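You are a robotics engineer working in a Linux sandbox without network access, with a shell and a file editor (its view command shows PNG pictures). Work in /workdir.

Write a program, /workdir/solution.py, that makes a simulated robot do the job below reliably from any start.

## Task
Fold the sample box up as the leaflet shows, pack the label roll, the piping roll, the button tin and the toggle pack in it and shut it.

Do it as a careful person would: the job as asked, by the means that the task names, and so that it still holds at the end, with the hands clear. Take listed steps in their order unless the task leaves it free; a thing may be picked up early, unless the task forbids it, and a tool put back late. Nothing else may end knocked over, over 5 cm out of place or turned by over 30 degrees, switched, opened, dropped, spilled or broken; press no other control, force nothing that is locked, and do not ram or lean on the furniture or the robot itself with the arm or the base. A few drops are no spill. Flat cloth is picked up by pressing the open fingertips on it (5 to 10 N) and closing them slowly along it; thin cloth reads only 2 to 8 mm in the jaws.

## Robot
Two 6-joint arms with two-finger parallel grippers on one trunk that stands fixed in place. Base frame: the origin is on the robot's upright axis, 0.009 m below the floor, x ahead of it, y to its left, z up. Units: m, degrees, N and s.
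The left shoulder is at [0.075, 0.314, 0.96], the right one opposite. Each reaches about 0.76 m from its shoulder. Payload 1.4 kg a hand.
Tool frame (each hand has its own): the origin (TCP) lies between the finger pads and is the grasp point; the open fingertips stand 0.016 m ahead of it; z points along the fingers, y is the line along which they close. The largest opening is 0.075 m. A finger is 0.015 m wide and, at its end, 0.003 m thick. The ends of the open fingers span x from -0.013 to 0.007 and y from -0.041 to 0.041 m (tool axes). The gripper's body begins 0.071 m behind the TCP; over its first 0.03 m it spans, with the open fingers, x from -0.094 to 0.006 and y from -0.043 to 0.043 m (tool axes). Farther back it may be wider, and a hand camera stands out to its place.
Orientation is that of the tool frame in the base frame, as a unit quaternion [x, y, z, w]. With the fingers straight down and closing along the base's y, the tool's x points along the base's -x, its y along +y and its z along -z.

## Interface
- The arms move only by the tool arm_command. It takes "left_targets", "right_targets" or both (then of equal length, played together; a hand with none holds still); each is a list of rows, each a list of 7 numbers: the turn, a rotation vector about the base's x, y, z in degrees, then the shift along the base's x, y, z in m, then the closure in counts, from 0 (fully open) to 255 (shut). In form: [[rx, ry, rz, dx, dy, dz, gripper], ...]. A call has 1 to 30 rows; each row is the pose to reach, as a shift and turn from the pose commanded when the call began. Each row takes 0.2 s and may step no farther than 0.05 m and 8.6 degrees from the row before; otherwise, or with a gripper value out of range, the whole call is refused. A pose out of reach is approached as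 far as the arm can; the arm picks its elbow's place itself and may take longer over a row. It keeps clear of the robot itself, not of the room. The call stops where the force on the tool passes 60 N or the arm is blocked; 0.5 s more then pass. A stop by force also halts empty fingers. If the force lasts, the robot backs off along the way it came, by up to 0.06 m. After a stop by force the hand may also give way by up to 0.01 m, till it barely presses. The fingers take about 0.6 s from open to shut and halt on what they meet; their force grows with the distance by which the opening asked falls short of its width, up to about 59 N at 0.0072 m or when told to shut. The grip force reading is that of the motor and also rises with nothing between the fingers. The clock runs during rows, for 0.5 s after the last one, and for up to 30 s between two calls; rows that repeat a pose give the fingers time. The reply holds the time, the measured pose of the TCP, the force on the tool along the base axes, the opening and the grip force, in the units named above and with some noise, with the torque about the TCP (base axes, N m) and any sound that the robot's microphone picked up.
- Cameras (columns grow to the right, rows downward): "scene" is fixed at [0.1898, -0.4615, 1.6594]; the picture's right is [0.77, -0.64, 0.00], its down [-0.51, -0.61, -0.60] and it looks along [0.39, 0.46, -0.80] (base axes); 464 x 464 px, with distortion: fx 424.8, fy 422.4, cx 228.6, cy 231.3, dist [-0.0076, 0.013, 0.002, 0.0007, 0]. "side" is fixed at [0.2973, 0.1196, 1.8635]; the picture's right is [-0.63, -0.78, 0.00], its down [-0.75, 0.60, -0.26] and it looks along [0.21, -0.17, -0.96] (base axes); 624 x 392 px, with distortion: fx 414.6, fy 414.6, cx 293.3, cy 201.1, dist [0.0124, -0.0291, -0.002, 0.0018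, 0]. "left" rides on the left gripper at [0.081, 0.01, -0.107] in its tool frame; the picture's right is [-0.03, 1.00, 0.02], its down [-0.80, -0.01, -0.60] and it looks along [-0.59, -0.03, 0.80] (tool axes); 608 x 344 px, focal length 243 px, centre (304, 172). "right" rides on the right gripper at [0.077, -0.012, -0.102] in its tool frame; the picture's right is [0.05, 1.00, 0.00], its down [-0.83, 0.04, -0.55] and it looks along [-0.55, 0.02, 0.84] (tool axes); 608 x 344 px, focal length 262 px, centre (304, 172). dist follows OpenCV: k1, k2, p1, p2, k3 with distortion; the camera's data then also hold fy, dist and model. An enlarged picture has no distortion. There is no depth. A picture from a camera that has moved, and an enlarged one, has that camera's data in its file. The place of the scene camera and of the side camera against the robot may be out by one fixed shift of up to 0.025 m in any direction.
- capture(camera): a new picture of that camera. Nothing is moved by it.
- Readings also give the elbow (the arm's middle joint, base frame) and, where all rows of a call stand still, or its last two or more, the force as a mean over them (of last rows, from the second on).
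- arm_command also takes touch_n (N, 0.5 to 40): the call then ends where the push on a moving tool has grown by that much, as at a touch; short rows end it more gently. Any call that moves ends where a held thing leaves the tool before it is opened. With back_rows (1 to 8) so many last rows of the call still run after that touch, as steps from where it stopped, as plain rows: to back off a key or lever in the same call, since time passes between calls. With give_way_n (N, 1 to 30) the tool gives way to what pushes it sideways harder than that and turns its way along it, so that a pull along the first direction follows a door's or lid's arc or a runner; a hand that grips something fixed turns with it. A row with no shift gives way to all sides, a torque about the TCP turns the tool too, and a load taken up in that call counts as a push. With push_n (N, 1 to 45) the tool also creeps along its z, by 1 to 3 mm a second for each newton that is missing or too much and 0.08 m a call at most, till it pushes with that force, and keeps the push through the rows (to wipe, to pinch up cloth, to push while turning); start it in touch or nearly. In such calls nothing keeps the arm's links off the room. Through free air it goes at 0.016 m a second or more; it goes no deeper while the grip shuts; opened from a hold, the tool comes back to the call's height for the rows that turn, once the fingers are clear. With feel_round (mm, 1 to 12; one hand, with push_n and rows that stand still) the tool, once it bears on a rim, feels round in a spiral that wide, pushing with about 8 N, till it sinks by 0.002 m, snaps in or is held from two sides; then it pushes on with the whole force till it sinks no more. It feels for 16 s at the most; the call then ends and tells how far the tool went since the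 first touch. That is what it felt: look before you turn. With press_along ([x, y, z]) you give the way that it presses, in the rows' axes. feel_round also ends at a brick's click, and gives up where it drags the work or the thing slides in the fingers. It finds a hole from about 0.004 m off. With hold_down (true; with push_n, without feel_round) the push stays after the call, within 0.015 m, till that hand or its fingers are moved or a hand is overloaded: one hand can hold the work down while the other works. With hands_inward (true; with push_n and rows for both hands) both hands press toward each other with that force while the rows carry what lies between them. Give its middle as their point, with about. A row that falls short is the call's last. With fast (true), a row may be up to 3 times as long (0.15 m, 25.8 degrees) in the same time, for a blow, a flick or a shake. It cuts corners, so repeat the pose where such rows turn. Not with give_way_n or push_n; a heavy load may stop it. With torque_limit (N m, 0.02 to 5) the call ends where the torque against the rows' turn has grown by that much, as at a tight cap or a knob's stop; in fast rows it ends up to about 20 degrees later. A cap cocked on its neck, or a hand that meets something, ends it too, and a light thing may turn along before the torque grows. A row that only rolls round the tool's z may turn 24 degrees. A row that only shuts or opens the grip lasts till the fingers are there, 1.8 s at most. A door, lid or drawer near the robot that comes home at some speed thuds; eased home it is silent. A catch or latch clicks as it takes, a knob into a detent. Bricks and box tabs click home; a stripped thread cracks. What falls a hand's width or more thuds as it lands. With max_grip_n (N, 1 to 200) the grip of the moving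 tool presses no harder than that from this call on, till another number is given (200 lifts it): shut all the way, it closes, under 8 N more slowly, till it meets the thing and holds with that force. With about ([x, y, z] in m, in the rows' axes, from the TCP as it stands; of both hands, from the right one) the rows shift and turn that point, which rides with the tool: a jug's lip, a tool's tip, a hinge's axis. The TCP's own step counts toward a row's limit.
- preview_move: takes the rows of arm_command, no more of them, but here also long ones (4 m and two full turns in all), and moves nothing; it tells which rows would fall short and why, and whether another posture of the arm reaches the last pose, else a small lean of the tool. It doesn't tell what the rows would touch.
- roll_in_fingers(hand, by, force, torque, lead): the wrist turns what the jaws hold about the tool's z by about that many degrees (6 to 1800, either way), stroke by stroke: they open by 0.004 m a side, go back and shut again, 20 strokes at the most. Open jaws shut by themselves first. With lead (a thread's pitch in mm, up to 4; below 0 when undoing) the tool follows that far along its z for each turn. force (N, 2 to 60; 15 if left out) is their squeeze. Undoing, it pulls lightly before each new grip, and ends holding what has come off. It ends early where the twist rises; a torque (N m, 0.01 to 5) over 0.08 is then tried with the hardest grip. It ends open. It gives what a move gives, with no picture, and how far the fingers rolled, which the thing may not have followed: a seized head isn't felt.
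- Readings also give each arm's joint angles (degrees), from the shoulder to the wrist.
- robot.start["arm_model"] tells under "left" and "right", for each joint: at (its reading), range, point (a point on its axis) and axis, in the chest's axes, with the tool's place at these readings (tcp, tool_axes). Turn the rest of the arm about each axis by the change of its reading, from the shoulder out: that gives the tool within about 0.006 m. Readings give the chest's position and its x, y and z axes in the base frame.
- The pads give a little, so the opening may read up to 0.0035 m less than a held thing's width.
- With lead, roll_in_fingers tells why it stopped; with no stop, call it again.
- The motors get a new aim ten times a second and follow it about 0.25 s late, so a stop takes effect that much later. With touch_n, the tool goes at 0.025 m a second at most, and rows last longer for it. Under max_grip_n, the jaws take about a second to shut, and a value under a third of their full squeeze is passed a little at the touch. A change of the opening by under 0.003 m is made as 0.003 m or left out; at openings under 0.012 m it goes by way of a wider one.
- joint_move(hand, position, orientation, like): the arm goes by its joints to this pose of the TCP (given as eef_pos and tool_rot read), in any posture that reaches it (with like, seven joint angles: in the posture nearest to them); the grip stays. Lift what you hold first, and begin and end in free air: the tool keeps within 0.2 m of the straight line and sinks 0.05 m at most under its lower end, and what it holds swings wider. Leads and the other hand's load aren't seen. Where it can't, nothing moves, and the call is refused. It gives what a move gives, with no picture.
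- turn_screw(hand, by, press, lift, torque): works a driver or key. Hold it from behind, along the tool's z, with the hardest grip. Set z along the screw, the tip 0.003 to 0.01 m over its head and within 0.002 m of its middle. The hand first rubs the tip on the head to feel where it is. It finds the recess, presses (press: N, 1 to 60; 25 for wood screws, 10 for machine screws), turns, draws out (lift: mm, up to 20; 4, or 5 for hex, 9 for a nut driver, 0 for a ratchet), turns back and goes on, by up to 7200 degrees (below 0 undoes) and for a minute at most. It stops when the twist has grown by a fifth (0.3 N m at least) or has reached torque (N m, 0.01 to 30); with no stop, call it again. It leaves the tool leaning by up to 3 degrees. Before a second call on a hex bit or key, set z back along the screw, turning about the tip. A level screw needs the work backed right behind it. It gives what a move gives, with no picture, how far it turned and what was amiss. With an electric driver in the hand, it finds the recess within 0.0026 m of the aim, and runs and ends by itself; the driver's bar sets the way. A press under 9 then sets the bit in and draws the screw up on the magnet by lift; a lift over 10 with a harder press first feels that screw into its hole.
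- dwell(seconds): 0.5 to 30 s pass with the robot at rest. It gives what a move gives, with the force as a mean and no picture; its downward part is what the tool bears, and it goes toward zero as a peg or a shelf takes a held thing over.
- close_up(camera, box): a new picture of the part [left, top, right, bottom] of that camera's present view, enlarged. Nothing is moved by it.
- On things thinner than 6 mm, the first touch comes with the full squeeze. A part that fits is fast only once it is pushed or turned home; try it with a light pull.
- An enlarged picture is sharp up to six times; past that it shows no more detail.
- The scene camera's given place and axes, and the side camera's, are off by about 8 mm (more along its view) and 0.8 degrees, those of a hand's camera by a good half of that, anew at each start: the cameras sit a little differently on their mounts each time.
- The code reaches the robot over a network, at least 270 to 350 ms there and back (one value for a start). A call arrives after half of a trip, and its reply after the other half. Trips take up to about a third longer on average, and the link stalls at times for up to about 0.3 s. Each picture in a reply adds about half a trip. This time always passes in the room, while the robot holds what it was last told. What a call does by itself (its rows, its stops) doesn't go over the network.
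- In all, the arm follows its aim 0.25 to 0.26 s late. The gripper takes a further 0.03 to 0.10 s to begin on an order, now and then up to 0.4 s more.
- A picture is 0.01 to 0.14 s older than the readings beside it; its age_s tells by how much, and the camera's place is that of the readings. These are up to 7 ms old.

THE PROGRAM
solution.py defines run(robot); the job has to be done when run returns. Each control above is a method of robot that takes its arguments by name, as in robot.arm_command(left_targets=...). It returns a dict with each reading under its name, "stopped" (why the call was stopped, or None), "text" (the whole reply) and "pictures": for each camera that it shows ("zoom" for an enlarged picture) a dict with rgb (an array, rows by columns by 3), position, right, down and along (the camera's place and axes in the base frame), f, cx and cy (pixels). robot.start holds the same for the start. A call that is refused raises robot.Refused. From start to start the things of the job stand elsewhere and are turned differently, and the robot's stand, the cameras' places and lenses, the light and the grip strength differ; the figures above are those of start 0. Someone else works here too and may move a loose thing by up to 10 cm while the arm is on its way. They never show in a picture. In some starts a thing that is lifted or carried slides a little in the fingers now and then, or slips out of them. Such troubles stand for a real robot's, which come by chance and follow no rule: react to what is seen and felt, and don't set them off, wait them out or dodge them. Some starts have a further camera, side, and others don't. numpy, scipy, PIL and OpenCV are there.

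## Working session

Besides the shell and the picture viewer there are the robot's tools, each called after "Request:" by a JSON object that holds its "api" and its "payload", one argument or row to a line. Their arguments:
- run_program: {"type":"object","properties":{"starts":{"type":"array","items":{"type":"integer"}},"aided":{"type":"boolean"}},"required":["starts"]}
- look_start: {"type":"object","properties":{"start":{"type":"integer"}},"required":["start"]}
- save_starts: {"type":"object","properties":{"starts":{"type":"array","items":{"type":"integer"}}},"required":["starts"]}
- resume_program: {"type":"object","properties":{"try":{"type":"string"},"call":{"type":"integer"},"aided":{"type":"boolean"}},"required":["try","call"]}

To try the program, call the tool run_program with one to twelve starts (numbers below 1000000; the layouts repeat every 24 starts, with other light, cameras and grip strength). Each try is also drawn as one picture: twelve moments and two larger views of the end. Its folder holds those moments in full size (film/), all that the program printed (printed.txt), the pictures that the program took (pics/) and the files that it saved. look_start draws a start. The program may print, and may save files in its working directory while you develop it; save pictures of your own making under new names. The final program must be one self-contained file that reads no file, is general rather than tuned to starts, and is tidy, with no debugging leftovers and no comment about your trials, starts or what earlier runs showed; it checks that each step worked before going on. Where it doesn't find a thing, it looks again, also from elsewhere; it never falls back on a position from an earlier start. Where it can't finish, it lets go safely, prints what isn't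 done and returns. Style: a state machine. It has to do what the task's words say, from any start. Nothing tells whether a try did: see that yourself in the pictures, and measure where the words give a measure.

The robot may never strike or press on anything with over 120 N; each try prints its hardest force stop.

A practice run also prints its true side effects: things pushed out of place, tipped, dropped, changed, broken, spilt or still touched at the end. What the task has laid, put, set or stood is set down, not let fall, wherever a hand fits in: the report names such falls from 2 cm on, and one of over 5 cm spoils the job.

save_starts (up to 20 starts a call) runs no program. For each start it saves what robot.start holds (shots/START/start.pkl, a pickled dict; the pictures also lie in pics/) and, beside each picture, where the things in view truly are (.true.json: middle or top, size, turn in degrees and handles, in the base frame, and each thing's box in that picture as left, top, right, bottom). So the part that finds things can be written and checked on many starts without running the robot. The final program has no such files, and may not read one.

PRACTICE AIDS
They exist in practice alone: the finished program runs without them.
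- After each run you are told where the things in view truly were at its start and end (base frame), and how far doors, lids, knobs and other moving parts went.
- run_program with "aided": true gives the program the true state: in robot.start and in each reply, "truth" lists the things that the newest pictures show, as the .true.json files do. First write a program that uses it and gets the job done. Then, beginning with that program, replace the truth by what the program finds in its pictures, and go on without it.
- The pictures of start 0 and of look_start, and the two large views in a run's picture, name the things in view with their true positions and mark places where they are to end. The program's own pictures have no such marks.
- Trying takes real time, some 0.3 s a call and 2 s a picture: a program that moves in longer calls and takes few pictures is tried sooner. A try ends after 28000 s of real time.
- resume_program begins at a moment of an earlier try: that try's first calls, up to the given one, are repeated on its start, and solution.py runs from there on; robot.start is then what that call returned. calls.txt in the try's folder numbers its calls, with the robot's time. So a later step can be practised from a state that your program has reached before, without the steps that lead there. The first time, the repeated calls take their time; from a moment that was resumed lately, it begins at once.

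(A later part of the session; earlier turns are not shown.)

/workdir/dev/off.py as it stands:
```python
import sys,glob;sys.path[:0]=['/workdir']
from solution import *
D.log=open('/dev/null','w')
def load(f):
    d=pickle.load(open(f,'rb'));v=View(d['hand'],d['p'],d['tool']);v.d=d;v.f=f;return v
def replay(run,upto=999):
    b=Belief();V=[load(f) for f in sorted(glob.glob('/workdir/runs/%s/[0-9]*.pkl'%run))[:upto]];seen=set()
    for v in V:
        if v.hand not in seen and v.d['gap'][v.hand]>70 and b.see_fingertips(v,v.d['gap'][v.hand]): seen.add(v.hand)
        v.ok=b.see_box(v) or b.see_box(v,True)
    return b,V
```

```bash
cd /workdir && cat dev/ops.py; cat lg last; cat dev/dry.py
```

```text
from cal import *
import re
SG={'left':-1,'right':1};OTHER={'left':'right','right':'left'}
def cs(a): return np.cos(np.radians(a)),np.sin(np.radians(a))
def ori(h,out=0,lean=0,twist=0):
    s=SG[h];return rot([0,1,0],s*lean)@rot([1,0,0],out)@rz(s*twist)@aim([0,0,-1],[0,-1,0])
LID=pose([0,.185,0],rz(180))
class Op(Rob):
    def init(s):
        s.des={h:Way(s.at(h),75,np.zeros(3),TIP) for h in HANDS};s.sg={h:np.zeros(6) for h in HANDS};s.S=np.eye(4)
        s.G=pose([0,0,s.B[2,3]],rz(-90))
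    def sync(s,S=None):
        if S is not None: s.S=S
        s.B=true_box(s.seen if 'sample box' in s.seen else s.truth)@s.S
    def clash(s,tag=''):
        a={h+'_targets':[[*map(float,rv(T[:3,:3]@s.cmd[h][:3,:3].T)),*map(float,T[:3,3]-s.cmd[h][:3,3]+A(0,SG[h]*d,0)),0.] for d in np.arange(0,.05,.005)] for h in HANDS for T in [s.at(h)]}
        t=s.robot.preview_move(**a)['text'];s.n+=1;m=re.search(r'row (\d+)',t);print('   clear',tag,m and 10*(int(m[1])-1),m and 'other arm' in t)
    def rep(s,tag='',cam=None):
        if cam: s.cap(cam)
        b=s.truth.get('sample box',{});D=inv(s.B)@true_box(s.seen if 'sample box' in s.seen else s.truth)@s.S
        ang=' '.join('%s=%.0f'%(''.join(w[0] for w in n.split()),t['now']) for n,t in sorted(s.seen.items()) if 'now' in t and abs(t['now']-s.__dict__.setdefault('last',{}).get(n,0))>1.4)
        s.last.update({n:t['now'] for n,t in s.seen.items() if 'now' in t and abs(t['now']-s.last.get(n,0))>1.4})
        print('[%d]'%s.n,tag,'|',ang,'| box',np.round(D[:3,3]*1000).astype(int),'%.0f'%rv(D[:3,:3])[2],b.get('tilt'),*['| %s %s F%s'%(h[0],s.tip(h,s.des[h].pt),np.round(s.force(h)).astype(int)) for h in HANDS if s.tip(h)[2]<175 and not(s.des[h].F[2]<-10 and h==getattr(s,'holder',None))])
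    def GW(s,xyz,R,gap=None,F=(0,0,0),pt=TIP): return Way(s.G@pose(np.asarray(xyz)/1000-R@pt,R),gap,s.G[:3,:3]@np.asarray(F,float),pt)
    def here(s,h,dz=0,gap=None,F=(0,0,0)):
        T=s.true(h);T[2,3]+=dz/1000;return Way(T,gap,s.B[:3,:3]@np.asarray(F,float),s.des[h].pt)
    def travel(s,clear=70,**w):
        out={}
        for h,e in w.items():
            z=s.B[2,3]+(clear+16)/1000;a=s.true(h);b=e.T.copy();a[2,3]=max(a[2,3],z);b[2,3]=max(b[2,3],z)
            qa,qb=ik(h,a),ik(h,b);O=np.zeros(3);out[h]=[s.here(h),Way(a,None,O,TIP)]
            for t in np.linspace(0,1,7)[1:]:
                T=fk(h,qa+(qb-qa)*t);T[2,3]=max(T[2,3],min(a[2,3],b[2,3]));out[h].append(Way(T,e.gap,O,TIP))
            out[h].append(e)
        return s.go(step=.04,turn=7,**out)
    def park(s,*hs,clear=90): s.travel(clear,**{h:s.GW([SG[h]*400,280,180],ori(h),75) for h in hs})
    def calibrate(s):
        s.park('left','right');c=tf(inv(s.G)@s.B,A(0,.03,0))*1000
        for h in HANDS:
            for i,(d,o) in enumerate((((60,0,150),(10,0,0)),((100,-30,90),(0,0,0)),((60,-20,100),(20,30,0)),((0,-80,110),(0,0,90)),((40,-40,110),(30,10,-40)))):
                p=c+A(SG[h]*d[0],d[1],d[2]);p[1]=min(p[1],410);p[0]=SG[h]*max(SG[h]*p[0],0)
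                s.travel(**{h:s.GW(p,ori(h,*o),75)})
                s.look(h,s.tips(h) if i==0 else None)
            s.park(h)
    def pick(s,h,name):
        t=s.truth[name];p=tf(inv(s.G),np.array(t['centre']))*1000;p[2]=5
        yaw=np.degrees(np.arctan2(-(p[0]-SG[h]*300),p[1]-60))
        if name=='toggle pack':
            y=t['yaw']+(0 if t['size'][0]>t['size'][1] else 90);yaw+=(y-yaw+90)%180-90
        s.tilt=np.clip((p[1]-290)*.25,-20,20);R=rz(yaw)@ori(h,s.tilt)
        s.travel(**{h:s.GW(p+A(0,0,40),R,75)});s.go(step=.01,**{h:s.GW(p,R,75)})
        if 1: s.jaws(h,0,max_grip_n=14);print('pick',name,s.r[h+'_finger_gap'],s.r[h+'_finger_force'],s.r['clock'])
    def jaws(s,h,gap,**kw):
        s.des[h]=s.des[h]._replace(gap=gap);s.play({h:[(s.cmd[h],cnt(gap))]},**kw)
    def put(s,h,way):
        up=way._replace(T=pose([0,0,.02])@way.T);s.travel(**{h:up});g=s.r[h+'_finger_gap']*1000
        s.go(step=.005,**{h:[way,way._replace(F=A(0,0,-2))]});s.jaws(h,g+12 if g>30 else 66,max_grip_n=200)
    def slide(s,h,at,goal,turn,twist,N=6):
        "press on the point at (station mm) and carry it to goal (table mm), turning"
        p=tf(inv(s.G)@s.B,A(*at,1.5)/1000)*1000;g=A(*goal,1.5);d=(g-p)/max(np.linalg.norm(g-p),15,abs(turn)*.6)
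        def w(t,dz=0,F=0,mu=0):
            x=p+(g-p)*t+A(0,0,dz)
            return s.GW(x,rz(twist+turn*t)@ori(h,np.clip((x[1]-380)*.25,0,35)*(abs(turn)<60)),75,F=A(0,0,-F)+mu*F*d)
        def st(t): pass
        s.travel(**{h:w(0,15)});st('above');s.go(step=.005,**{h:[w(0),w(0,0,N)]});st('down')
        for k in(0,.5):
            s.go(step=.01,turn=4,**{h:[w(k+t,0,N,.5) for t in np.linspace(0,.5,5)]});st('moved')
        s.go(**{h:[s.here(h),s.here(h,40)]})
        s.sync();print('slid',tf(inv(s.G)@s.B,A(*at,0)/1000)*1000,rv((inv(s.G)@s.B)[:3,:3])[2])
    def hold(s,h,xy,o=(15,32,0),F=18):
        R=ori(h,*o);s.travel(**{h:s.W([*xy,15],R,0)});s.go(step=.005,**{h:[s.W([*xy,2],R),s.W([*xy,1],R,F=(0,0,-3))]})
        s.go(**{h:s.here(h,F=(0,0,-F))});s.held=s.here(h);s.holder=h;s.anchor=s.real(h,TIP)
    def brace(s,F): return s.held._replace(F=s.B[:3,:3]@np.asarray(F,float))
    def arc(s,hinge,u,R,a,r,fr=0,ft=0,o=0,gap=None,pt=TIP):
        c,n=cs(a);u=A(*u,0);Z=A(0,0,1);e=c*u+n*Z;t=-n*u+c*Z
        return s.W(A(*hinge,0)[:3]+r*e-o*t,R,gap,F=-fr*e+ft*t,pt=pt)
    def real(s,h,pt): return s.tip(h,pt)-.25*s.force(h)
    def polar(s,h,hinge,u,pt,o=0):
        d=s.real(h,pt)-A(*hinge,0)[:3]-(s.real(OTHER[h],TIP)-s.anchor)*A(1,1,0);x,z=d@A(*u,0),d[2];r=np.hypot(x,z);return (np.degrees(np.arctan2(z,x)+o/r)+60)%360-60,r
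    def crank(s,h,hinge,u,R,pt,top,fr,ft,ftmax,r0,edge,name,o=0,da=11):
        U=A(*u,0);a,r=s.polar(h,hinge,u,pt,o);log=[];stall=0
        for i in range(30):
            a1=min(a+da,top+4);c,n=cs(a1);f=fr(a1);t=min(ft,.3*max(a1,0));rc=r if edge else r+np.clip(r0-r,-4,4)
            w=s.arc(hinge,u,R(a1),a1,rc,f,t,o,pt=pt);w=w._replace(T=pose(w.F*.00025)@w.T)
            s.go(step=.005,**{h:w,OTHER[h]:s.brace(U*.4*(f*c+t*n)-A(0,0,20))})
            b,r=s.polar(h,hinge,u,pt,o);F=s.force(h);c,n=cs(b)
            log.append('%.0f/%.0f r%.0f f%.0f,%.1f'%(b,s.truth.get(name,{'now':-99})['now'],r,-F@(c*U+A(0,0,n)),F@(-n*U+A(0,0,c))))
            if edge and (np.linalg.norm(F)<4 or b-a>45): print('  slipped',log);return False
            stall+=(ft>=ftmax or b>125) and b-a<2.5;ft=np.clip(ft+np.clip((a1-b)*.09,-2.5,1),1,ftmax)
            a=b
            if a>top or stall>=2: break
        print('  crank',' | '.join(log));return True
    def lift(s,h,hinge,u,L,R,top,name,fr=lambda a:np.interp(a,[15,25,45],[11,13,12]),fmax=8,da=11):
        pt=TIP-R.T@A(*u,0)*.002;U=A(*u,0);e=A(*hinge,0)[:3]+L*U
        s.travel(**{h:s.W(e+8*U+A(0,0,10),R,0,pt=pt)})
        s.go(step=.004,**{h:[s.W(e+8*U-A(0,0,1.5),R,F=(0,0,-1.5),pt=pt),s.W(e-A(0,0,1.5),R,F=-6*U-A(0,0,1.5),pt=pt),s.W(e-A(0,0,1.5),R,F=-7*U-A(0,0,3),pt=pt)]});s.rep('at edge')
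        s.go(**{h:s.here(h,F=-fr(0)*U),OTHER[h]:s.brace(.4*fr(0)*U-A(0,0,20))})
        ok=s.crank(h,hinge,u,lambda a:R,pt,top,fr,.44*fmax,fmax,L,True,name,0,da)
        if ok: s.go(hold=10,**{h:s.here(h,F=.8*s.force(h))})
        s.go(step=.008,**{h:[s.here(h),s.here(h,30)]});s.rep('released')
    def side(s,h,x=86.45,L=47.45,top=150,name=' side',out=5):
        g=SG[h];s.travel(**{k:s.W([SG[k]*150,0,70],ori(k,out,10),0) for k in HANDS});s.hold(OTHER[h],(-g*15,0),(15,38,0));s.sync();s.anchor=s.real(OTHER[h],TIP)
        s.lift(h,(g*x,0),(g,0),L,ori(h,out),42,h+name);s.dump();s.over(h,(g*x,0),(g,0),L,lambda a:ori(h,out,np.interp(a,[60,130],[45,15])),top,h+name)
    def over(s,h,hinge,u,L,R,top,name,fmax=8):
        U=A(*u,0);e=A(*hinge,0)[:3];r=.62*L;pt=TIP
        s.go(**{h:[s.W(e+(L+12)*U+A(0,0,L+15),R(130)),s.W(e+(L+8)*U+A(0,0,6),R(0))]})
        s.go(step=.005,**{h:[s.arc(hinge,u,R(0),20,r,o=2),s.arc(hinge,u,R(0),45,r,0,2,2)]});s.rep('under')
        s.crank(h,hinge,u,R,pt,top,lambda a:0,3,fmax,r,False,name,2,15)
        s.call('dwell',seconds=5)
        s.go(step=.008,**{h:[s.arc(hinge,u,R(max(a,90)),a,r+3,0,0,3) for a in np.linspace(min(top,150)-10,50,6)]});s.rep('released')
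    def ready(s): s.travel(**{k:s.W([SG[k]*150,0,70],ori(k,5,10),0) for k in HANDS})
    def ear(s,h,f,top=143):
        g=SG[h];H=A(g*87.5,f*68.25,22);r=27 if f>0 else 20
        def w(a,gap,b=None,dz=0):
            c,n=cs(a);return s.W(H+r*A(-g*n,f*c,0)+A(0,0,dz),rz(g*f*(a if b is None else b)+(180 if f<0 else 0))@ori(h,np.interp(a,[40,120],[18,0])*(f>0)),gap)
        a0=25 if f<0 else 0
        s.travel(**{h:w(0,40,a0)});s.rep('ear in')
        s.go(**{h:[w(a0*t,40-35*t,a0) for t in np.linspace(0,1,6)]});s.rep('ear grip')
        s.go(**{h:[w(a,5) for a in np.linspace(a0,70,5)]});s.rep('ear70')
        s.go(**{h:[w(a,5) for a in np.linspace(70,top,5)]});s.rep('ear top');s.call('dwell',seconds=5)
        s.go(**{h:[w(a,5) for a in np.linspace(top,80,5)]+[w(80,30),w(80,30),w(80,30,dz=45)]});s.rep('ear rel')
    def ears(s,h):
        s.ready();s.hold(OTHER[h],(-SG[h]*50,0),(10,22,0),12);s.sync();s.ear(h,-1);s.ear(h,1)
    def front1(s):
        s.ready();s.hold('left',(-35,25),(15,30,0));s.sync()
        s.lift('right',(15,-71.7),(0,-1),97.3,ori('right',0,0,90),36,'front wall',lambda a:6.5,4.5,7)
    def track(s,fmax,gain=.7,chunk=1,tag=None,step=.006,**w):
        "follow the ways, learning the force that it takes"
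        if not hasattr(s,'extra'): s.extra={h:np.zeros(3) for h in HANDS}
        n=len(next(iter(w.values())))
        for i in range(0,n,chunk):
            s.go(step=step,**{h:[e._replace(F=e.F+s.extra[h],T=pose((e.F+s.extra[h])*.00025)@e.T) for e in v[i:i+chunk]] for h,v in w.items()})
            for h,v in w.items():
                e=v[i:i+chunk][-1];J=jac(h,s.q(h),e.pt)[:3];K=inv(J@np.diag(1/KP)@J.T)
                d=tf(s.des[h].T,e.pt)-tf(s.at(h),e.pt);F=s.extra[h]+gain*K@d;s.extra[h]=F*min(1,fmax/np.linalg.norm(F))
            if tag: s.rep('%s%d %s'%(tag,i,np.round(tf(inv(s.B)@e.T,e.pt)*1000).astype(int)))
    def fway(s,x=40,up=11):
        h='right';R=ori(h,0,0,90);k=(R.T@A(0,1,0))[1]
        def way(a,f,back=0):
            e=lambda a:A(0,-cs(a)[0],cs(a)[1]);n=lambda a:A(0,-cs(a)[1],-cs(a)[0])
            p=A(x,-71.7,0)+46.9*e(a)+6.6*e(a+min(f,90));t=np.clip((a+f-60)/25,0,1)
            p=p+(1-t)*(43.8*e(a+f)+1.5*n(a+f)+A(0,-3,-up))+t*((43.8-up)*e(a+f)+2.5*n(a+f))
            gap=np.interp(a,[30,70],[0,45]) if f<90 else p[1]-1.2+73.2+np.interp(f,[90,105,125],[8,6,0])
            l=np.interp(a,[15,45],[20,0]);return s.W(np.maximum(p-A(0,back-up*cs(l)[1],0),A(-999,-999,0)),rot([1,0,0],l)@R,gap,pt=TIP+A(0,k*(gap/2+1.2),0)/1000)
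        return way
    def front2(s):
        h='right';way=s.fway();s.extra={h:np.zeros(3) for h in HANDS}
        a=s.truth['front wall']['now'];f=s.truth['wall top']['now']+s.truth['inner wall']['now']
        s.travel(80,right=way(a,f,10));s.go(step=.005,right=way(a,f)._replace(F=s.B[:3,1]*2));s.rep('on edge');s.extra[h]=s.B[:3,1]*3
        s.track(12,right=[way(t,22) for t in np.linspace(a,90,10)[1:]]+[way(92,25)]);s.rep('up');s.dump()
        s.track(7,tag='top',right=[way(90,t) for t in np.arange(45,151,15)]);s.dump()
    def carry(s,goal,turn):
        h='right';s.sync(np.eye(4));R=ori(h,0);T=pose(A(87,0,22)/1000-R@TIP,R)
        s.travel(right=s.W([87,0,22],R,45));s.jaws(h,0,max_grip_n=20);print('gap',s.r['right_finger_gap'])
        B1=s.G@pose(A(*goal,0)/1000,rz(turn))
        s.go(step=.015,right=[Way(blend(s.B,B1,t)@T,0,A(0,0,-.5),TIP) for t in np.linspace(0,1,10)])
        s.jaws(h,45,max_grip_n=200);s.go(right=s.here(h,60));s.sync();print('carried',(inv(s.G)@s.B)[:2,3]*1000,rv((inv(s.G)@s.B)[:3,:3])[2])
    def resync(s,h):
        T=s.at(h);s.call('joint_move',hand=h,position=list(map(float,T[:3,3])),orientation=list(map(float,Ro.from_matrix(T[:3,:3]).as_quat())));print('resync',(s.cmd[h]-T)[:3,3]*1000);s.cmd[h]=T
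    def lway(s,a,l,r=25,back=0):
        e=lambda a:A(-cs(a)[0],0,cs(a)[1]);n=lambda a:A(-cs(a)[1],0,-cs(a)[0])
        p=A(-71.7,0,0)+46.6*e(a)+r*e(a+l)+3.5*n(a+l)
        return s.W(p-A(back,0,0),ori('left',10,np.interp(a+l,[60,120,180],[55,35,30])),0)
    def back(s):
        h='left';s.sync(pose([0,0,0],rz(-90)));s.hold('right',(-5,30),(10,34,0),25);s.extra={h:np.zeros(3) for h in HANDS}
        w=lambda a,gap,T=0:s.W(A(-71.7,-81,0)+rot([0,1,0],a)@A(-93,0,14),ori(h,0,max(40-a,-20),90),gap,F=rot([0,1,0],a)@A(0,0,T))
        s.travel(left=w(0,40));s.jaws(h,0,max_grip_n=40);s.rep('grip')
        for a,T in((15,3),(30,8),(40,10),(50,10),(60,8),(70,6)): s.go(step=.008,left=w(a,0)._replace(F=A(0,0,T)));s.rep('lifted')
        s.call('dwell',seconds=4);s.go(left=[w(a,0) for a in(60,50,40)]);s.rep();s.jaws(h,40,max_grip_n=200);s.go(left=s.here(h,70));s.rep('let go')
        s.go(right=[s.here('right'),s.W([60,0,90],ori('right',10,30))],left=s.W([-260,-60,190],ori(h,10,20,40),0))
    def shut(s,r=40):
        h='left';s.sync();s.extra={h:np.zeros(3) for h in HANDS};R=ori('right',5,45)
        s.travel(right=s.W([95,0,32],R,0));s.go(right=s.W([78,0,32],R,0));s.cap('right')
        a=s.truth['back wall']['now'];l=s.truth['lid']['now'];st=s.W([77,0,32],R,0)
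        s.go(left=[s.lway(a,l,r,back=130),s.lway(a,l,r,back=30)]);s.rep()
        s.track(8,tag='b',chunk=2,left=[s.lway(t,l+5,r) for t in np.linspace(a,90,6)],right=[st]*6);s.dump()
        s.track(8,tag='l',left=[s.lway(91,t,r) for t in np.linspace(l+10,62,6)],right=[st]*6);s.dump()
    def back0(s):
        h='left';s.sync(pose([0,0,0],rz(-90)));s.hold('right',(-5,0),(10,32,0),20);s.extra={h:np.zeros(3) for h in HANDS}
        w=lambda a,gap,T=0:s.W(A(-71.7,0,0)+rot([0,1,0],a)@A(-183,0,12),ori(h,20,12-a),gap,F=rot([0,1,0],a)@A(-T,0,min(1.2,a*.1)))
        s.travel(left=w(0,40));s.jaws(h,0,max_grip_n=20)
        for b in(20,30,40,50): s.go(left=[w(a,0,min(4,a/6)) for a in np.linspace(b-10,b,3)],hold=2);s.rep('lifted')
        s.call('dwell',seconds=3);s.go(left=w(28,0));s.jaws(h,40,max_grip_n=200);s.go(left=s.here(h,45));s.rep('let go');s.dump()
        a=s.truth['back wall']['now'];l=s.truth['lid']['now']
        s.go(left=[s.W([-290,0,150],ori(h,10,30),0),s.lway(a,l,back=130),s.lway(a,l,back=40)]);s.rep()
        s.track(8,tag='b',chunk=2,left=[s.lway(t,l+5) for t in np.linspace(a,94,12)]);s.call('dwell',seconds=4)
        s.go(left=[s.lway(t,l,back=10) for t in np.linspace(85,45,6)]);s.rep('rel');s.go(right=[s.here('right'),s.W([60,0,90],ori('right',10,30))])
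    def tway(s,l,f,r=16,off=3.5,**k):
        e=lambda a:A(-cs(a)[0],0,cs(a)[1]);n=lambda a:A(-cs(a)[1],0,-cs(a)[0])
        return s.W(A(-71.7,0,46.6)+133.2*e(90+l)+r*e(90+l+f)+off*n(90+l+f),ori('right',5,55),0,**k)
    def pway(s,h,hinge,u,R0,d,psi,gap,N=0,dz=0,cmd=None):
        U=A(*u,0);k=np.sign((R0.T@U)[1]);R=rot(np.cross(U,[0,0,1]),psi)@R0
        return s.W(A(*hinge,1.5+dz)-d*U,R,gap if cmd is None else cmd,F=(0,0,-N),pt=A(.004,-k*(gap/2)/1000,.016))
    def pinch(s,h,hinge,u,L,R0,top=35,grip=13,N=22):
        d=66-L;w=lambda *a,**k:s.pway(h,hinge,u,R0,d,*a,**k);G=lambda:1000*s.r[h+'_finger_gap'];rep=lambda t:s.rep('%s gap %.1f f %.0f'%(t,G(),s.r[h+'_finger_force']))
        s.holder=None;s.travel(**{h:w(-3,75,0,15)});s.go(step=.005,**{h:[w(-3.5,75),w(-3.5,75,4),w(-3.5,75,N)]});rep('down')
        s.jaws(h,0,max_grip_n=grip);rep('grip')
        for p in np.arange(3,top+1,8): s.go(turn=2.5,**{h:w(p,G(),N,cmd=0)});rep('psi %d'%p)
    def crease(s,h,hinge,u,L,R0,top,goal=None,N=24,span=67):
        d=span-L;G=lambda:1000*s.r[h+'_finger_gap'];rep=lambda t:s.rep('%s gap %.1f f %.0f'%(t,G(),s.r[h+'_finger_force']))
        w=lambda *a,d=d,**k:s.pway(h,hinge,u,ori(h,8),d,*a,**k);U=A(*u,0);ax=np.cross(U,[0,0,1])
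        v=lambda psi,x,z,gap,N=0:s.W(A(*hinge,z)+x*U,rot(ax,psi)@R0,gap,F=(0,0,-N),pt=A(.004,0,.016))
        b=lambda x,z,gap,N=0:s.W(A(*hinge,z)+x*U,rot(ax,-35)@R0,gap,F=(0,0,-N),pt=A(.004,np.sign((R0.T@U)[1])*(gap/2+2)/1000,.016))
        s.holder=None;s.travel(**{h:w(-1,75,0,15)});s.go(step=.005,**{h:[w(-1,75),w(-1,75,4),w(-4,75,N)]})
        s.jaws(h,0,max_grip_n=11);rep('grip');d=G()-L
        s.go(turn=3,**{h:[w(p,np.sqrt(L*L-(d*cs(p)[1])**2)+d*cs(p)[0],N,cmd=0) for p in np.linspace(0,28,8)]});rep('rolled')
        s.call('dwell',seconds=3);rep('held')
        s.go(kw=dict(max_grip_n=200),**{h:[w(28,G(),N),w(28,75,N-5),w(24,75,0),w(15,75,0,20),b(L+10,30,55),b(L+10,1,55)]});rep('outside')
        s.go(step=.005,**{h:[b(L-17,1,55)]+[b(L-17,0,g,2) for g in(55,47,39,31,23,15)]});rep('under');s.jaws(h,0,max_grip_n=30);rep('faces')
        arc=lambda p,gap=0,N=3,r=12:v(p,-r*cs(p)[1],r*cs(p)[0],gap,N)
        s.go(**{h:[arc(p) for p in np.linspace(-35,top,12)]});rep('top');s.call('dwell',seconds=5);rep('held')
        p=.58*(90+top)-90;s.go(**{h:[arc(p) for p in np.linspace(top,p,8)]});s.jaws(h,30,max_grip_n=200);s.go(**{h:arc(p,30,0,L+15)});rep('off')
        if goal:
            s.sync();s.go(**{h:[w(0,75,0,L+10,d=42),w(0,75,0,15,d=42)]});s.go(step=.005,**{h:[w(8,75,d=42),w(8,75,N,d=42),w(30,68,N,d=42)]});rep('planted')
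            for g in(50,40,30,22): s.go(**{h:[w(30,G(),N,d=42),w(30,(G()+g)/2,N,d=42),w(30,g,N,d=42)]});rep('closing')
            s.call('dwell',seconds=5);rep('held');s.go(**{h:[w(30,g,N,d=42) for g in(30,40,50,60,70)]+[w(5,75,0,d=42),w(5,75,0,70,d=42)]});rep('off')
#!/bin/sh
# ./lg [run] : the log without empty lines
grep -v 'view_from\|look_round\| hover:\|[0-9] | $' ${1:-$(./last)}/log.txt | sed 's/  */ /g;s/\[ /[/g;s/ | $//' | cut -c1-170
#!/bin/bash
ls -dt /workdir/runs/* | head -1
# offline dry run of the job from a dumped state with an ideal robot and no vision: python3 dev/dry.py run/stateN [state] [ticks]
import sys;sys.path[:0]=['/workdir/dev']
from off import *
import solution as S
class Fake:
    Refused=KeyError
    def __init__(s,a): s.a=a;s.T={h:a.read(h) for h in SIDE};s.g={h:75 for h in SIDE};s.rows=0
    def r(s):
        d=dict(text='heard: click, click',stopped=None,clock=s.rows*.2)
        for h in SIDE: d.update({h+'_eef_pos':s.T[h][:3,3]/1000,h+'_tool_rot':Rotation.from_matrix(s.T[h][:3,:3]).as_quat(),h+'_finger_gap':s.g[h]/1000})
        return d
    def arm_command(s,**k):
        w=S.where()
        for h in SIDE:
            if h+'_targets' in k: s.T[h]=s.a.aim[h].tool;s.g[h]=max(s.a.aim[h].gap,45 if w[:3] in('pic','put','cre') else 10 if w[:4]=='roll' else 3);n=len(k[h+'_targets'])
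        s.rows+=n+3;return s.r()
    def dwell(s,seconds): s.rows+=5*seconds;return s.r()
def dry(f,state=None,ticks=80):
    j,st,*_=pickle.load(open('/workdir/runs/'+f,'rb'));j=rich(j);j.arms.belief=j.belief;j.arms.robot=Fake(j.arms);st=state or st;out=[]
    def look(s,h): s.belief.cov*=.01
    Bench.look=look;Bench.find=lambda s,h,t:s.arms.travel(h,raised(s.grasp_for(h,t)[0],50))
    for i in range(ticks):
        p=j.belief.mean[[0,1,3]].copy()
        try: n=getattr(j,st)()
        except Trouble as e:
            import traceback;out.append('TROUBLE %s %s'%(e,[f'{t.name}:{t.lineno}' for t in traceback.extract_tb(e.__traceback__)[1:-2]]));break
        q=j.belief.mean[[0,1,3]]
        if norm(p-q)>1: out.append('%s%s'%(st[-9:],np.round([*q[:2],wrap(q[2])]).astype(int)))
        st=n
        if st is None: break
    print(f,*out,st,'t%.0f'%D.clock);return j
if __name__=='__main__':
    D.log=open('/tmp/dry.log','w');dry(sys.argv[1],*sys.argv[2:3])
```

```bash
cd /workdir && ./lg | tail -70
```

```text
== fold_sides 51 t152
53 SEE l q0.99 moved [-1 -1 1] err [-12 -3 1 -1]
55 crease:19 l[-72 -6 -2] g69 F[0 0 -34]
56 crease:20 l[-71 -6 -1] g61 F[0 0 -34]
57 crease:26 l[-67 -4 -3] g53 F[6 0 -34] | ls=40
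59 crease:34 l[-103 1 66] g75 | ls=19
60 SEE l q1.00 moved [0 -1 0] err [-10 -3 0 -1]
== fold_sides 60 t184
62 crease:19 l[-69 -9 -2] g70 F[0 0 -34]
63 crease:20 l[-69 -9 -2] g70 F[0 0 -34]
64 crease:26 l[-68 -6 -3] g47 F[6 0 -34] | ls=60
66 crease:34 l[-72 0 68] g75 | ls=33
67 SEE l q0.99 moved [0 -1 0] err [-9 -2 -1 -1]
== fold_sides 67 t213
69 crease:19 l[-64 -8 -2] g71 F[0 0 -34]
70 crease:20 l[-64 -8 -2] g71 F[0 0 -34]
71 crease:26 l[-47 -5 -9] g13 F[6 0 -34] | ls=135
72 crease:31 | lbe=-2 lfe=-2
73 crease:34 l[15 -1 66] g75 | ls=79 box[448 47 732 -105 0]
74 SEE l q0.90 moved [-3 0 0] err [-9 -4 0 0]
== fold_sides 74 t243
76 SEE l q0.98 moved [-1 -1 0] err [-9 -5 1 0]
78 crease:19 l[-35 -8 -2] g70 F[0 0 -34]
79 crease:20 l[-35 -8 -2] g70 F[0 0 -34]
80 crease:26 l[-23 -4 -4] g32 F[6 0 -34] | lbe=-19 lfe=-19 ls=144
81 crease:30 l[-31 -1 5] g43 F[7 0 -34] | lbe=-8 lfe=-8 ls=122
83 crease:34 l[56 -1 66] g75 | ls=82
84 SEE l q0.98 moved [-1 0 0] err [-8 -4 0 -1] lfe+8 lbe+8
== fold_sides 84 t279
86 SEE l q0.95 moved [1 0 -1] err [-9 -3 -1 -1]
88 crease:19 l[72 -8 -2] g70 F[0 0 -34]
89 crease:20 l[71 -8 -2] g67 F[0 0 -34]
90 crease:26 l[38 -12 -15] g0 F[-6 0 -34]
93 SEE l q0.96 moved [0 1 0] err [-9 -3 -1 0]
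== fold_sides 93 t313
95 crease:19 l[72 -10 -2] g71 F[0 0 -34]
96 crease:20 l[71 -10 -2] g67 F[0 0 -34]
97 crease:26 l[44 -13 -12] g15 F[-6 0 -34]
100 SEE l q0.97 moved [1 1 0] err [-10 -3 -1 -1]
== fold_sides 100 t342
102 crease:19 l[72 -8 -2] g70 F[0 0 -34]
103 crease:20 l[71 -8 -2] g67 F[0 0 -34]
104 crease:26 l[43 -13 -13] g9 F[-6 0 -34]
107 SEE l q0.97 moved [0 0 0] err [-10 -3 -1 -1]
== fold_sides 107 t371
109 crease:19 l[69 -11 -2] g71 F[0 0 -34]
110 crease:20 l[69 -11 -2] g68 F[0 0 -34]
111 crease:26 l[41 -14 -12] g13 F[-6 0 -34]
114 SEE l q0.97 moved [0 0 0] err [-10 -3 -1 -1]
== end fold_sides 114
```

```bash
cd /workdir; ls runs/047_start2 | head -20; for r in 033 034 035 047; do echo "== $r"; cat runs/${r}_start2/solution.py 2>/dev/null | tail -n +3; done; cat src/c_things.py | head -112
```

```text
calls.txt
film
film.png
log.txt
printed.txt
solution.py
state420.pkl
state424.pkl
state426.pkl
== 033
def run(robot):
    sys.stdout=open('log.txt','w',1)
    b=Op.load(robot,'032_start2/state221');way=b.fway();h='right'
    b.track(7,right=[way(90,t) for t in (45,60,75)]);b.rep()
    R=ori('left',4,38,0);b.go(left=[b.here('left'),b.W([-25,0,20],R),b.W([-40,10,70],R),b.W([-110,20,70],R)]);b.rep('left away');b.dump()
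    b.track(8,tag='top',right=[way(90,t) for t in np.arange(90,151,15)]);b.dump()
    b.track(8,tag='top',right=[way(90,t) for t in (160,170,180)]);b.dump()
    print(b.r['right_finger_gap'],b.r['right_finger_force']);b.cap('left','l1')
    b.jaws(h,0,max_grip_n=30);b.rep('squeezed');print(b.r['right_finger_gap']);b.cap('left','l2');b.dump()
== 034
def run(robot):
    sys.stdout=open('log.txt','w',1)
    b=Op.load(robot,'033_start2/state236');h='right'
    print([k for k in b.r])
    R=ori('left',4,38,0);b.travel(left=b.W([-35,-66,65],R,0));b.rep()
    b.go(step=.005,left=[b.W([-35,-66,50],R),b.W([-35,-66,50],R,F=(0,0,-4))]);b.rep()
    for F in(10,20,30): b.go(left=b.here('left',F=(0,0,-F)));b.rep()
    b.jaws(h,0,max_grip_n=10);b.rep('light')
    b.go(right=b.here(h));b.jaws(h,40,max_grip_n=200);b.rep('open')
    b.go(left=[b.here('left'),b.here('left',40)]);b.rep('off')
    b.go(right=b.here(h,70));b.rep('up');b.cap('right','l1');b.dump()
== 035
def run(robot):
    sys.stdout=open('log.txt','w',1)
    b=Op.load(robot,'033_start2/state236');h='right'
    R=ori('left',4,65,0);b.go(left=[b.W([-120,-40,65],R,0),b.W([-65,-66,62],R,0)]);b.rep()
    b.go(step=.005,left=[b.W([-65,-66,50],R),b.W([-65,-66,50],R,F=(0,0,-4))]);b.rep()
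    for F in(8,14): b.go(left=b.here('left',F=(0,0,-F)));b.rep()
    b.jaws(h,0,max_grip_n=10);b.rep('light')
    b.go(right=b.here(h));b.rep();b.jaws(h,40,max_grip_n=200);b.rep('open')
    b.go(left=[b.here('left'),b.W([-120,-66,62],R,0)]);b.rep('off')
    b.go(right=b.here(h,70));b.rep('up');b.cap('right','l1');b.dump()
== 047
def run(robot):
    sys.stdout=open('log.txt','w',1)
    s=Op.load(robot,'045_start2/state410');s.sync();R=ori('right',5,55);s.extra['right']*=0
    s.go(right=[s.W([100,0,45],R),s.W([95,0,100],R)]);s.rep()
    P=[(62,74,15),(66,74,8),(67,76,3.5),(68,85,3.5),(69,95,3.5),(70,104,3.5),(73,104,3.5),(76,104,3.5),(78,102,3.5)]
    s.track(8,tag='t',right=[s.tway(l,f,14,o) for l,f,o in P],left=[s.lway(90,l,35) for l,f,o in P]);s.dump()
    s.go(right=[s.here('right'),s.W([85,0,70],R),s.W([70,0,105],R)]);s.rep('off flap');R=ori('right',5,35)
    s.go(step=.008,right=[s.W([45,0,100],R),s.W([50,0,49],R,F=(0,0,-3))]);s.rep('down')
    s.go(right=s.here('right',F=(0,0,-10)),hold=15);s.rep();s.go(left=[s.here('left'),s.here('left',70)]);s.rep();s.dump()
    s.go(right=[s.here('right'),s.here('right',70)],hold=15);s.rep();s.call('dwell',seconds=20);s.rep();s.dump()
# ------------------------------------------------------------------------------ the table's things

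THINGS = ("label roll", "piping roll", "button tin", "toggle pack")
THING_HEIGHT, THING_RADIUS, TABLE_HALF_WIDTH = 20, 35, 615
Sighting = namedtuple("Sighting", "likeness place yaw")


def grid(centre, reach, cell):
    steps = [cell * np.arange(-(side // cell), side // cell + 1) for side in reach]
    return np.stack(np.meshgrid(*steps, indexing="ij"), -1) + vec(*centre)


def turned(places, yaw):
    x, y = np.moveaxis(places, -1, 0)
    return np.stack([x * cos(yaw) - y * sin(yaw), x * sin(yaw) + y * cos(yaw)], -1)


def outside_box(places, half):
    """How far places lie outside a box round the origin; negative inside."""
    over = abs(places) - half
    return norm(np.maximum(over, 0), axis=-1) + np.minimum(over.max(-1), 0)


def plan(belief, view, places, height):
    """The view's colours at a grid of places this high over the table; NaN where it does not show them."""
    points = apply(inv(belief.camera(view)), np.insert(places, 2, belief.table + height, -1))
    pixels = view.pixels(points).astype(np.float32)
    black = view.dark & (view.colour[..., 1] < 1.2 * view.colour[..., 0])
    parts = cv2.connectedComponents(black.astype(np.uint8))[1]
    gripper = cv2.dilate(np.isin(parts, parts[-3][parts[-3] > 0]).astype(np.uint8), np.ones((7, 7)))
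    colours = cv2.remap(view.colour, pixels[..., 0], pixels[..., 1], cv2.INTER_LINEAR)
    colours[~view.shows(pixels) | (points[..., 2] < 20) | (sample(gripper, pixels, 0) > 0)] = np.nan
    return colours


def portrait(thing, places, foot):
    """A thing's colours at the level of its top, and which of the places belong to it or lie close round it.

    Its long side lies along x; its foot shows shifted against its top.
    """
    def beyond(at):
        return outside_box(at, (30, 20.5)) if thing == "toggle pack" else norm(at, axis=-1) - 26

    rim, white = beyond(places), (0.9, 0.88, 0.94)
    wall = np.min([beyond(places - part * foot) for part in np.linspace(0, 1, 6)], 0)
    layers = {
        "label roll": [(wall, (0.72, 0.71, 0.7)), (rim, (0.97, 0.94, 0.96)), (rim + 14.5, (0.8, 0.66, 0.55)),
                       (rim + 18, white)],
        "piping roll": [(wall, (0.6, 0.3, 0.18)), (rim, (0.9, 0.48, 0.29)), (rim + 18.5, white)],
        "button tin": [(wall, (0.55, 0.55, 0.55)), (rim + 0.5, white), (rim + 2.5, (0.47, 0.58, 0.92))],
        "toggle pack": [(wall, (0.2, 0.33, 0.27)), (outside_box(places + (0, 14), (23, 3.5)), (0.65, 0.72, 0.72)),
                        (outside_box(places - (0, 5), (27, 12.5)), white)],
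    }[thing]
    colours = np.interp(wall, [0, 12], [0.72, 0.88])[..., None] * np.ones(3)
    for outside, colour in layers:
        colours += np.clip(0.5 - outside / 3, 0, 1)[..., None] * (colour - colours)
    return colours, wall < 10


def tones(colours):
    return np.sqrt(colours) @ vec([0.3, 2, 0], [0.3, -2, -2], [0.3, 0, 2])


def best_match(belief, view, thing, places, foot=ZERO[:2], allowed=True):
    """The place of the grid at which the view looks most like the thing."""
    cell = places[1, 0, 0] - places[0, 0, 0]
    seen = tones(np.nan_to_num(plan(belief, view, places, THING_HEIGHT), nan=0.8)).astype(np.float32)
    sightings = []
    for yaw in np.arange(0, 360, 3 * cell ** 2) if thing == "toggle pack" else [0]:
        colours, mask = portrait(thing, turned(grid((0, 0), (48, 48), cell), -yaw), turned(foot, -yaw))
        weights, drawn = mask / mask.sum(), tones(colours) - tones(colours[mask]).mean(0)
        common = sum(cv2.filter2D(seen[..., tone], -1, drawn[..., tone] * weights) for tone in range(3))
        spread = cv2.filter2D((seen ** 2).sum(2), -1, weights) - (cv2.filter2D(seen, -1, weights) ** 2).sum(2)
        likeness = allowed * 2 * common / (spread + (drawn[mask] ** 2).sum(1).mean())
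        best = np.unravel_index(likeness.argmax(), likeness.shape)
        sightings.append(Sighting(likeness[best], places[best], yaw))
    return max(sightings, key=lambda sighting: sighting.likeness)


def sight(belief, views, thing, places, allowed=True):
    """Seeks the thing over a coarse grid in each view, then closely round the best places."""
    near, sightings = grid((0, 0), (66, 66), 1), []
    rough = {view: best_match(belief, view, thing, places, allowed=allowed) for view in views}
    for view in sorted(views, key=lambda view: rough[view].likeness)[-4:]:
        camera, place = belief.camera(view)[:3, 3], rough[view].place
        foot = (camera[:2] - place) * THING_HEIGHT / (camera[2] - belief.table)
        sightings.append(best_match(belief, view, thing, place + near, foot, norm(near, axis=-1) < 18))
    return max(sightings, key=lambda sighting: sighting.likeness)


def optimise(score, centre, spread, count=400, rounds=8):
    """A state that scores highly, found by drawing ever closer round the best ones so far."""
    random = np.random.default_rng(0)
    states = centre + spread * random.uniform(-1, 1, (10 * count, len(centre)))
    for shrink in 0.25 * 0.6 ** np.arange(rounds):
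        best = states[np.argsort(score(states))[-count // 10:]]
        states = np.r_[best, best.repeat(10, 0) + shrink * spread * random.normal(size=(count, len(centre)))]
    return best[-1]


class Desk:
    """The table's edges and the leaflet's stand, as some views show them."""

    CELL = 5
    PLACES = grid((550, 0), (500, 850), CELL)

    def __init__(self, belief, views):
        def chart(feature, height):
            total = seen = 0
            for view in views:
                values = feature(np.log(plan(belief, view, self.PLACES, height)))
                rays = np.insert(self.PLACES, 2, belief.table, -1) - belief.camera(view)[:3, 3]
```

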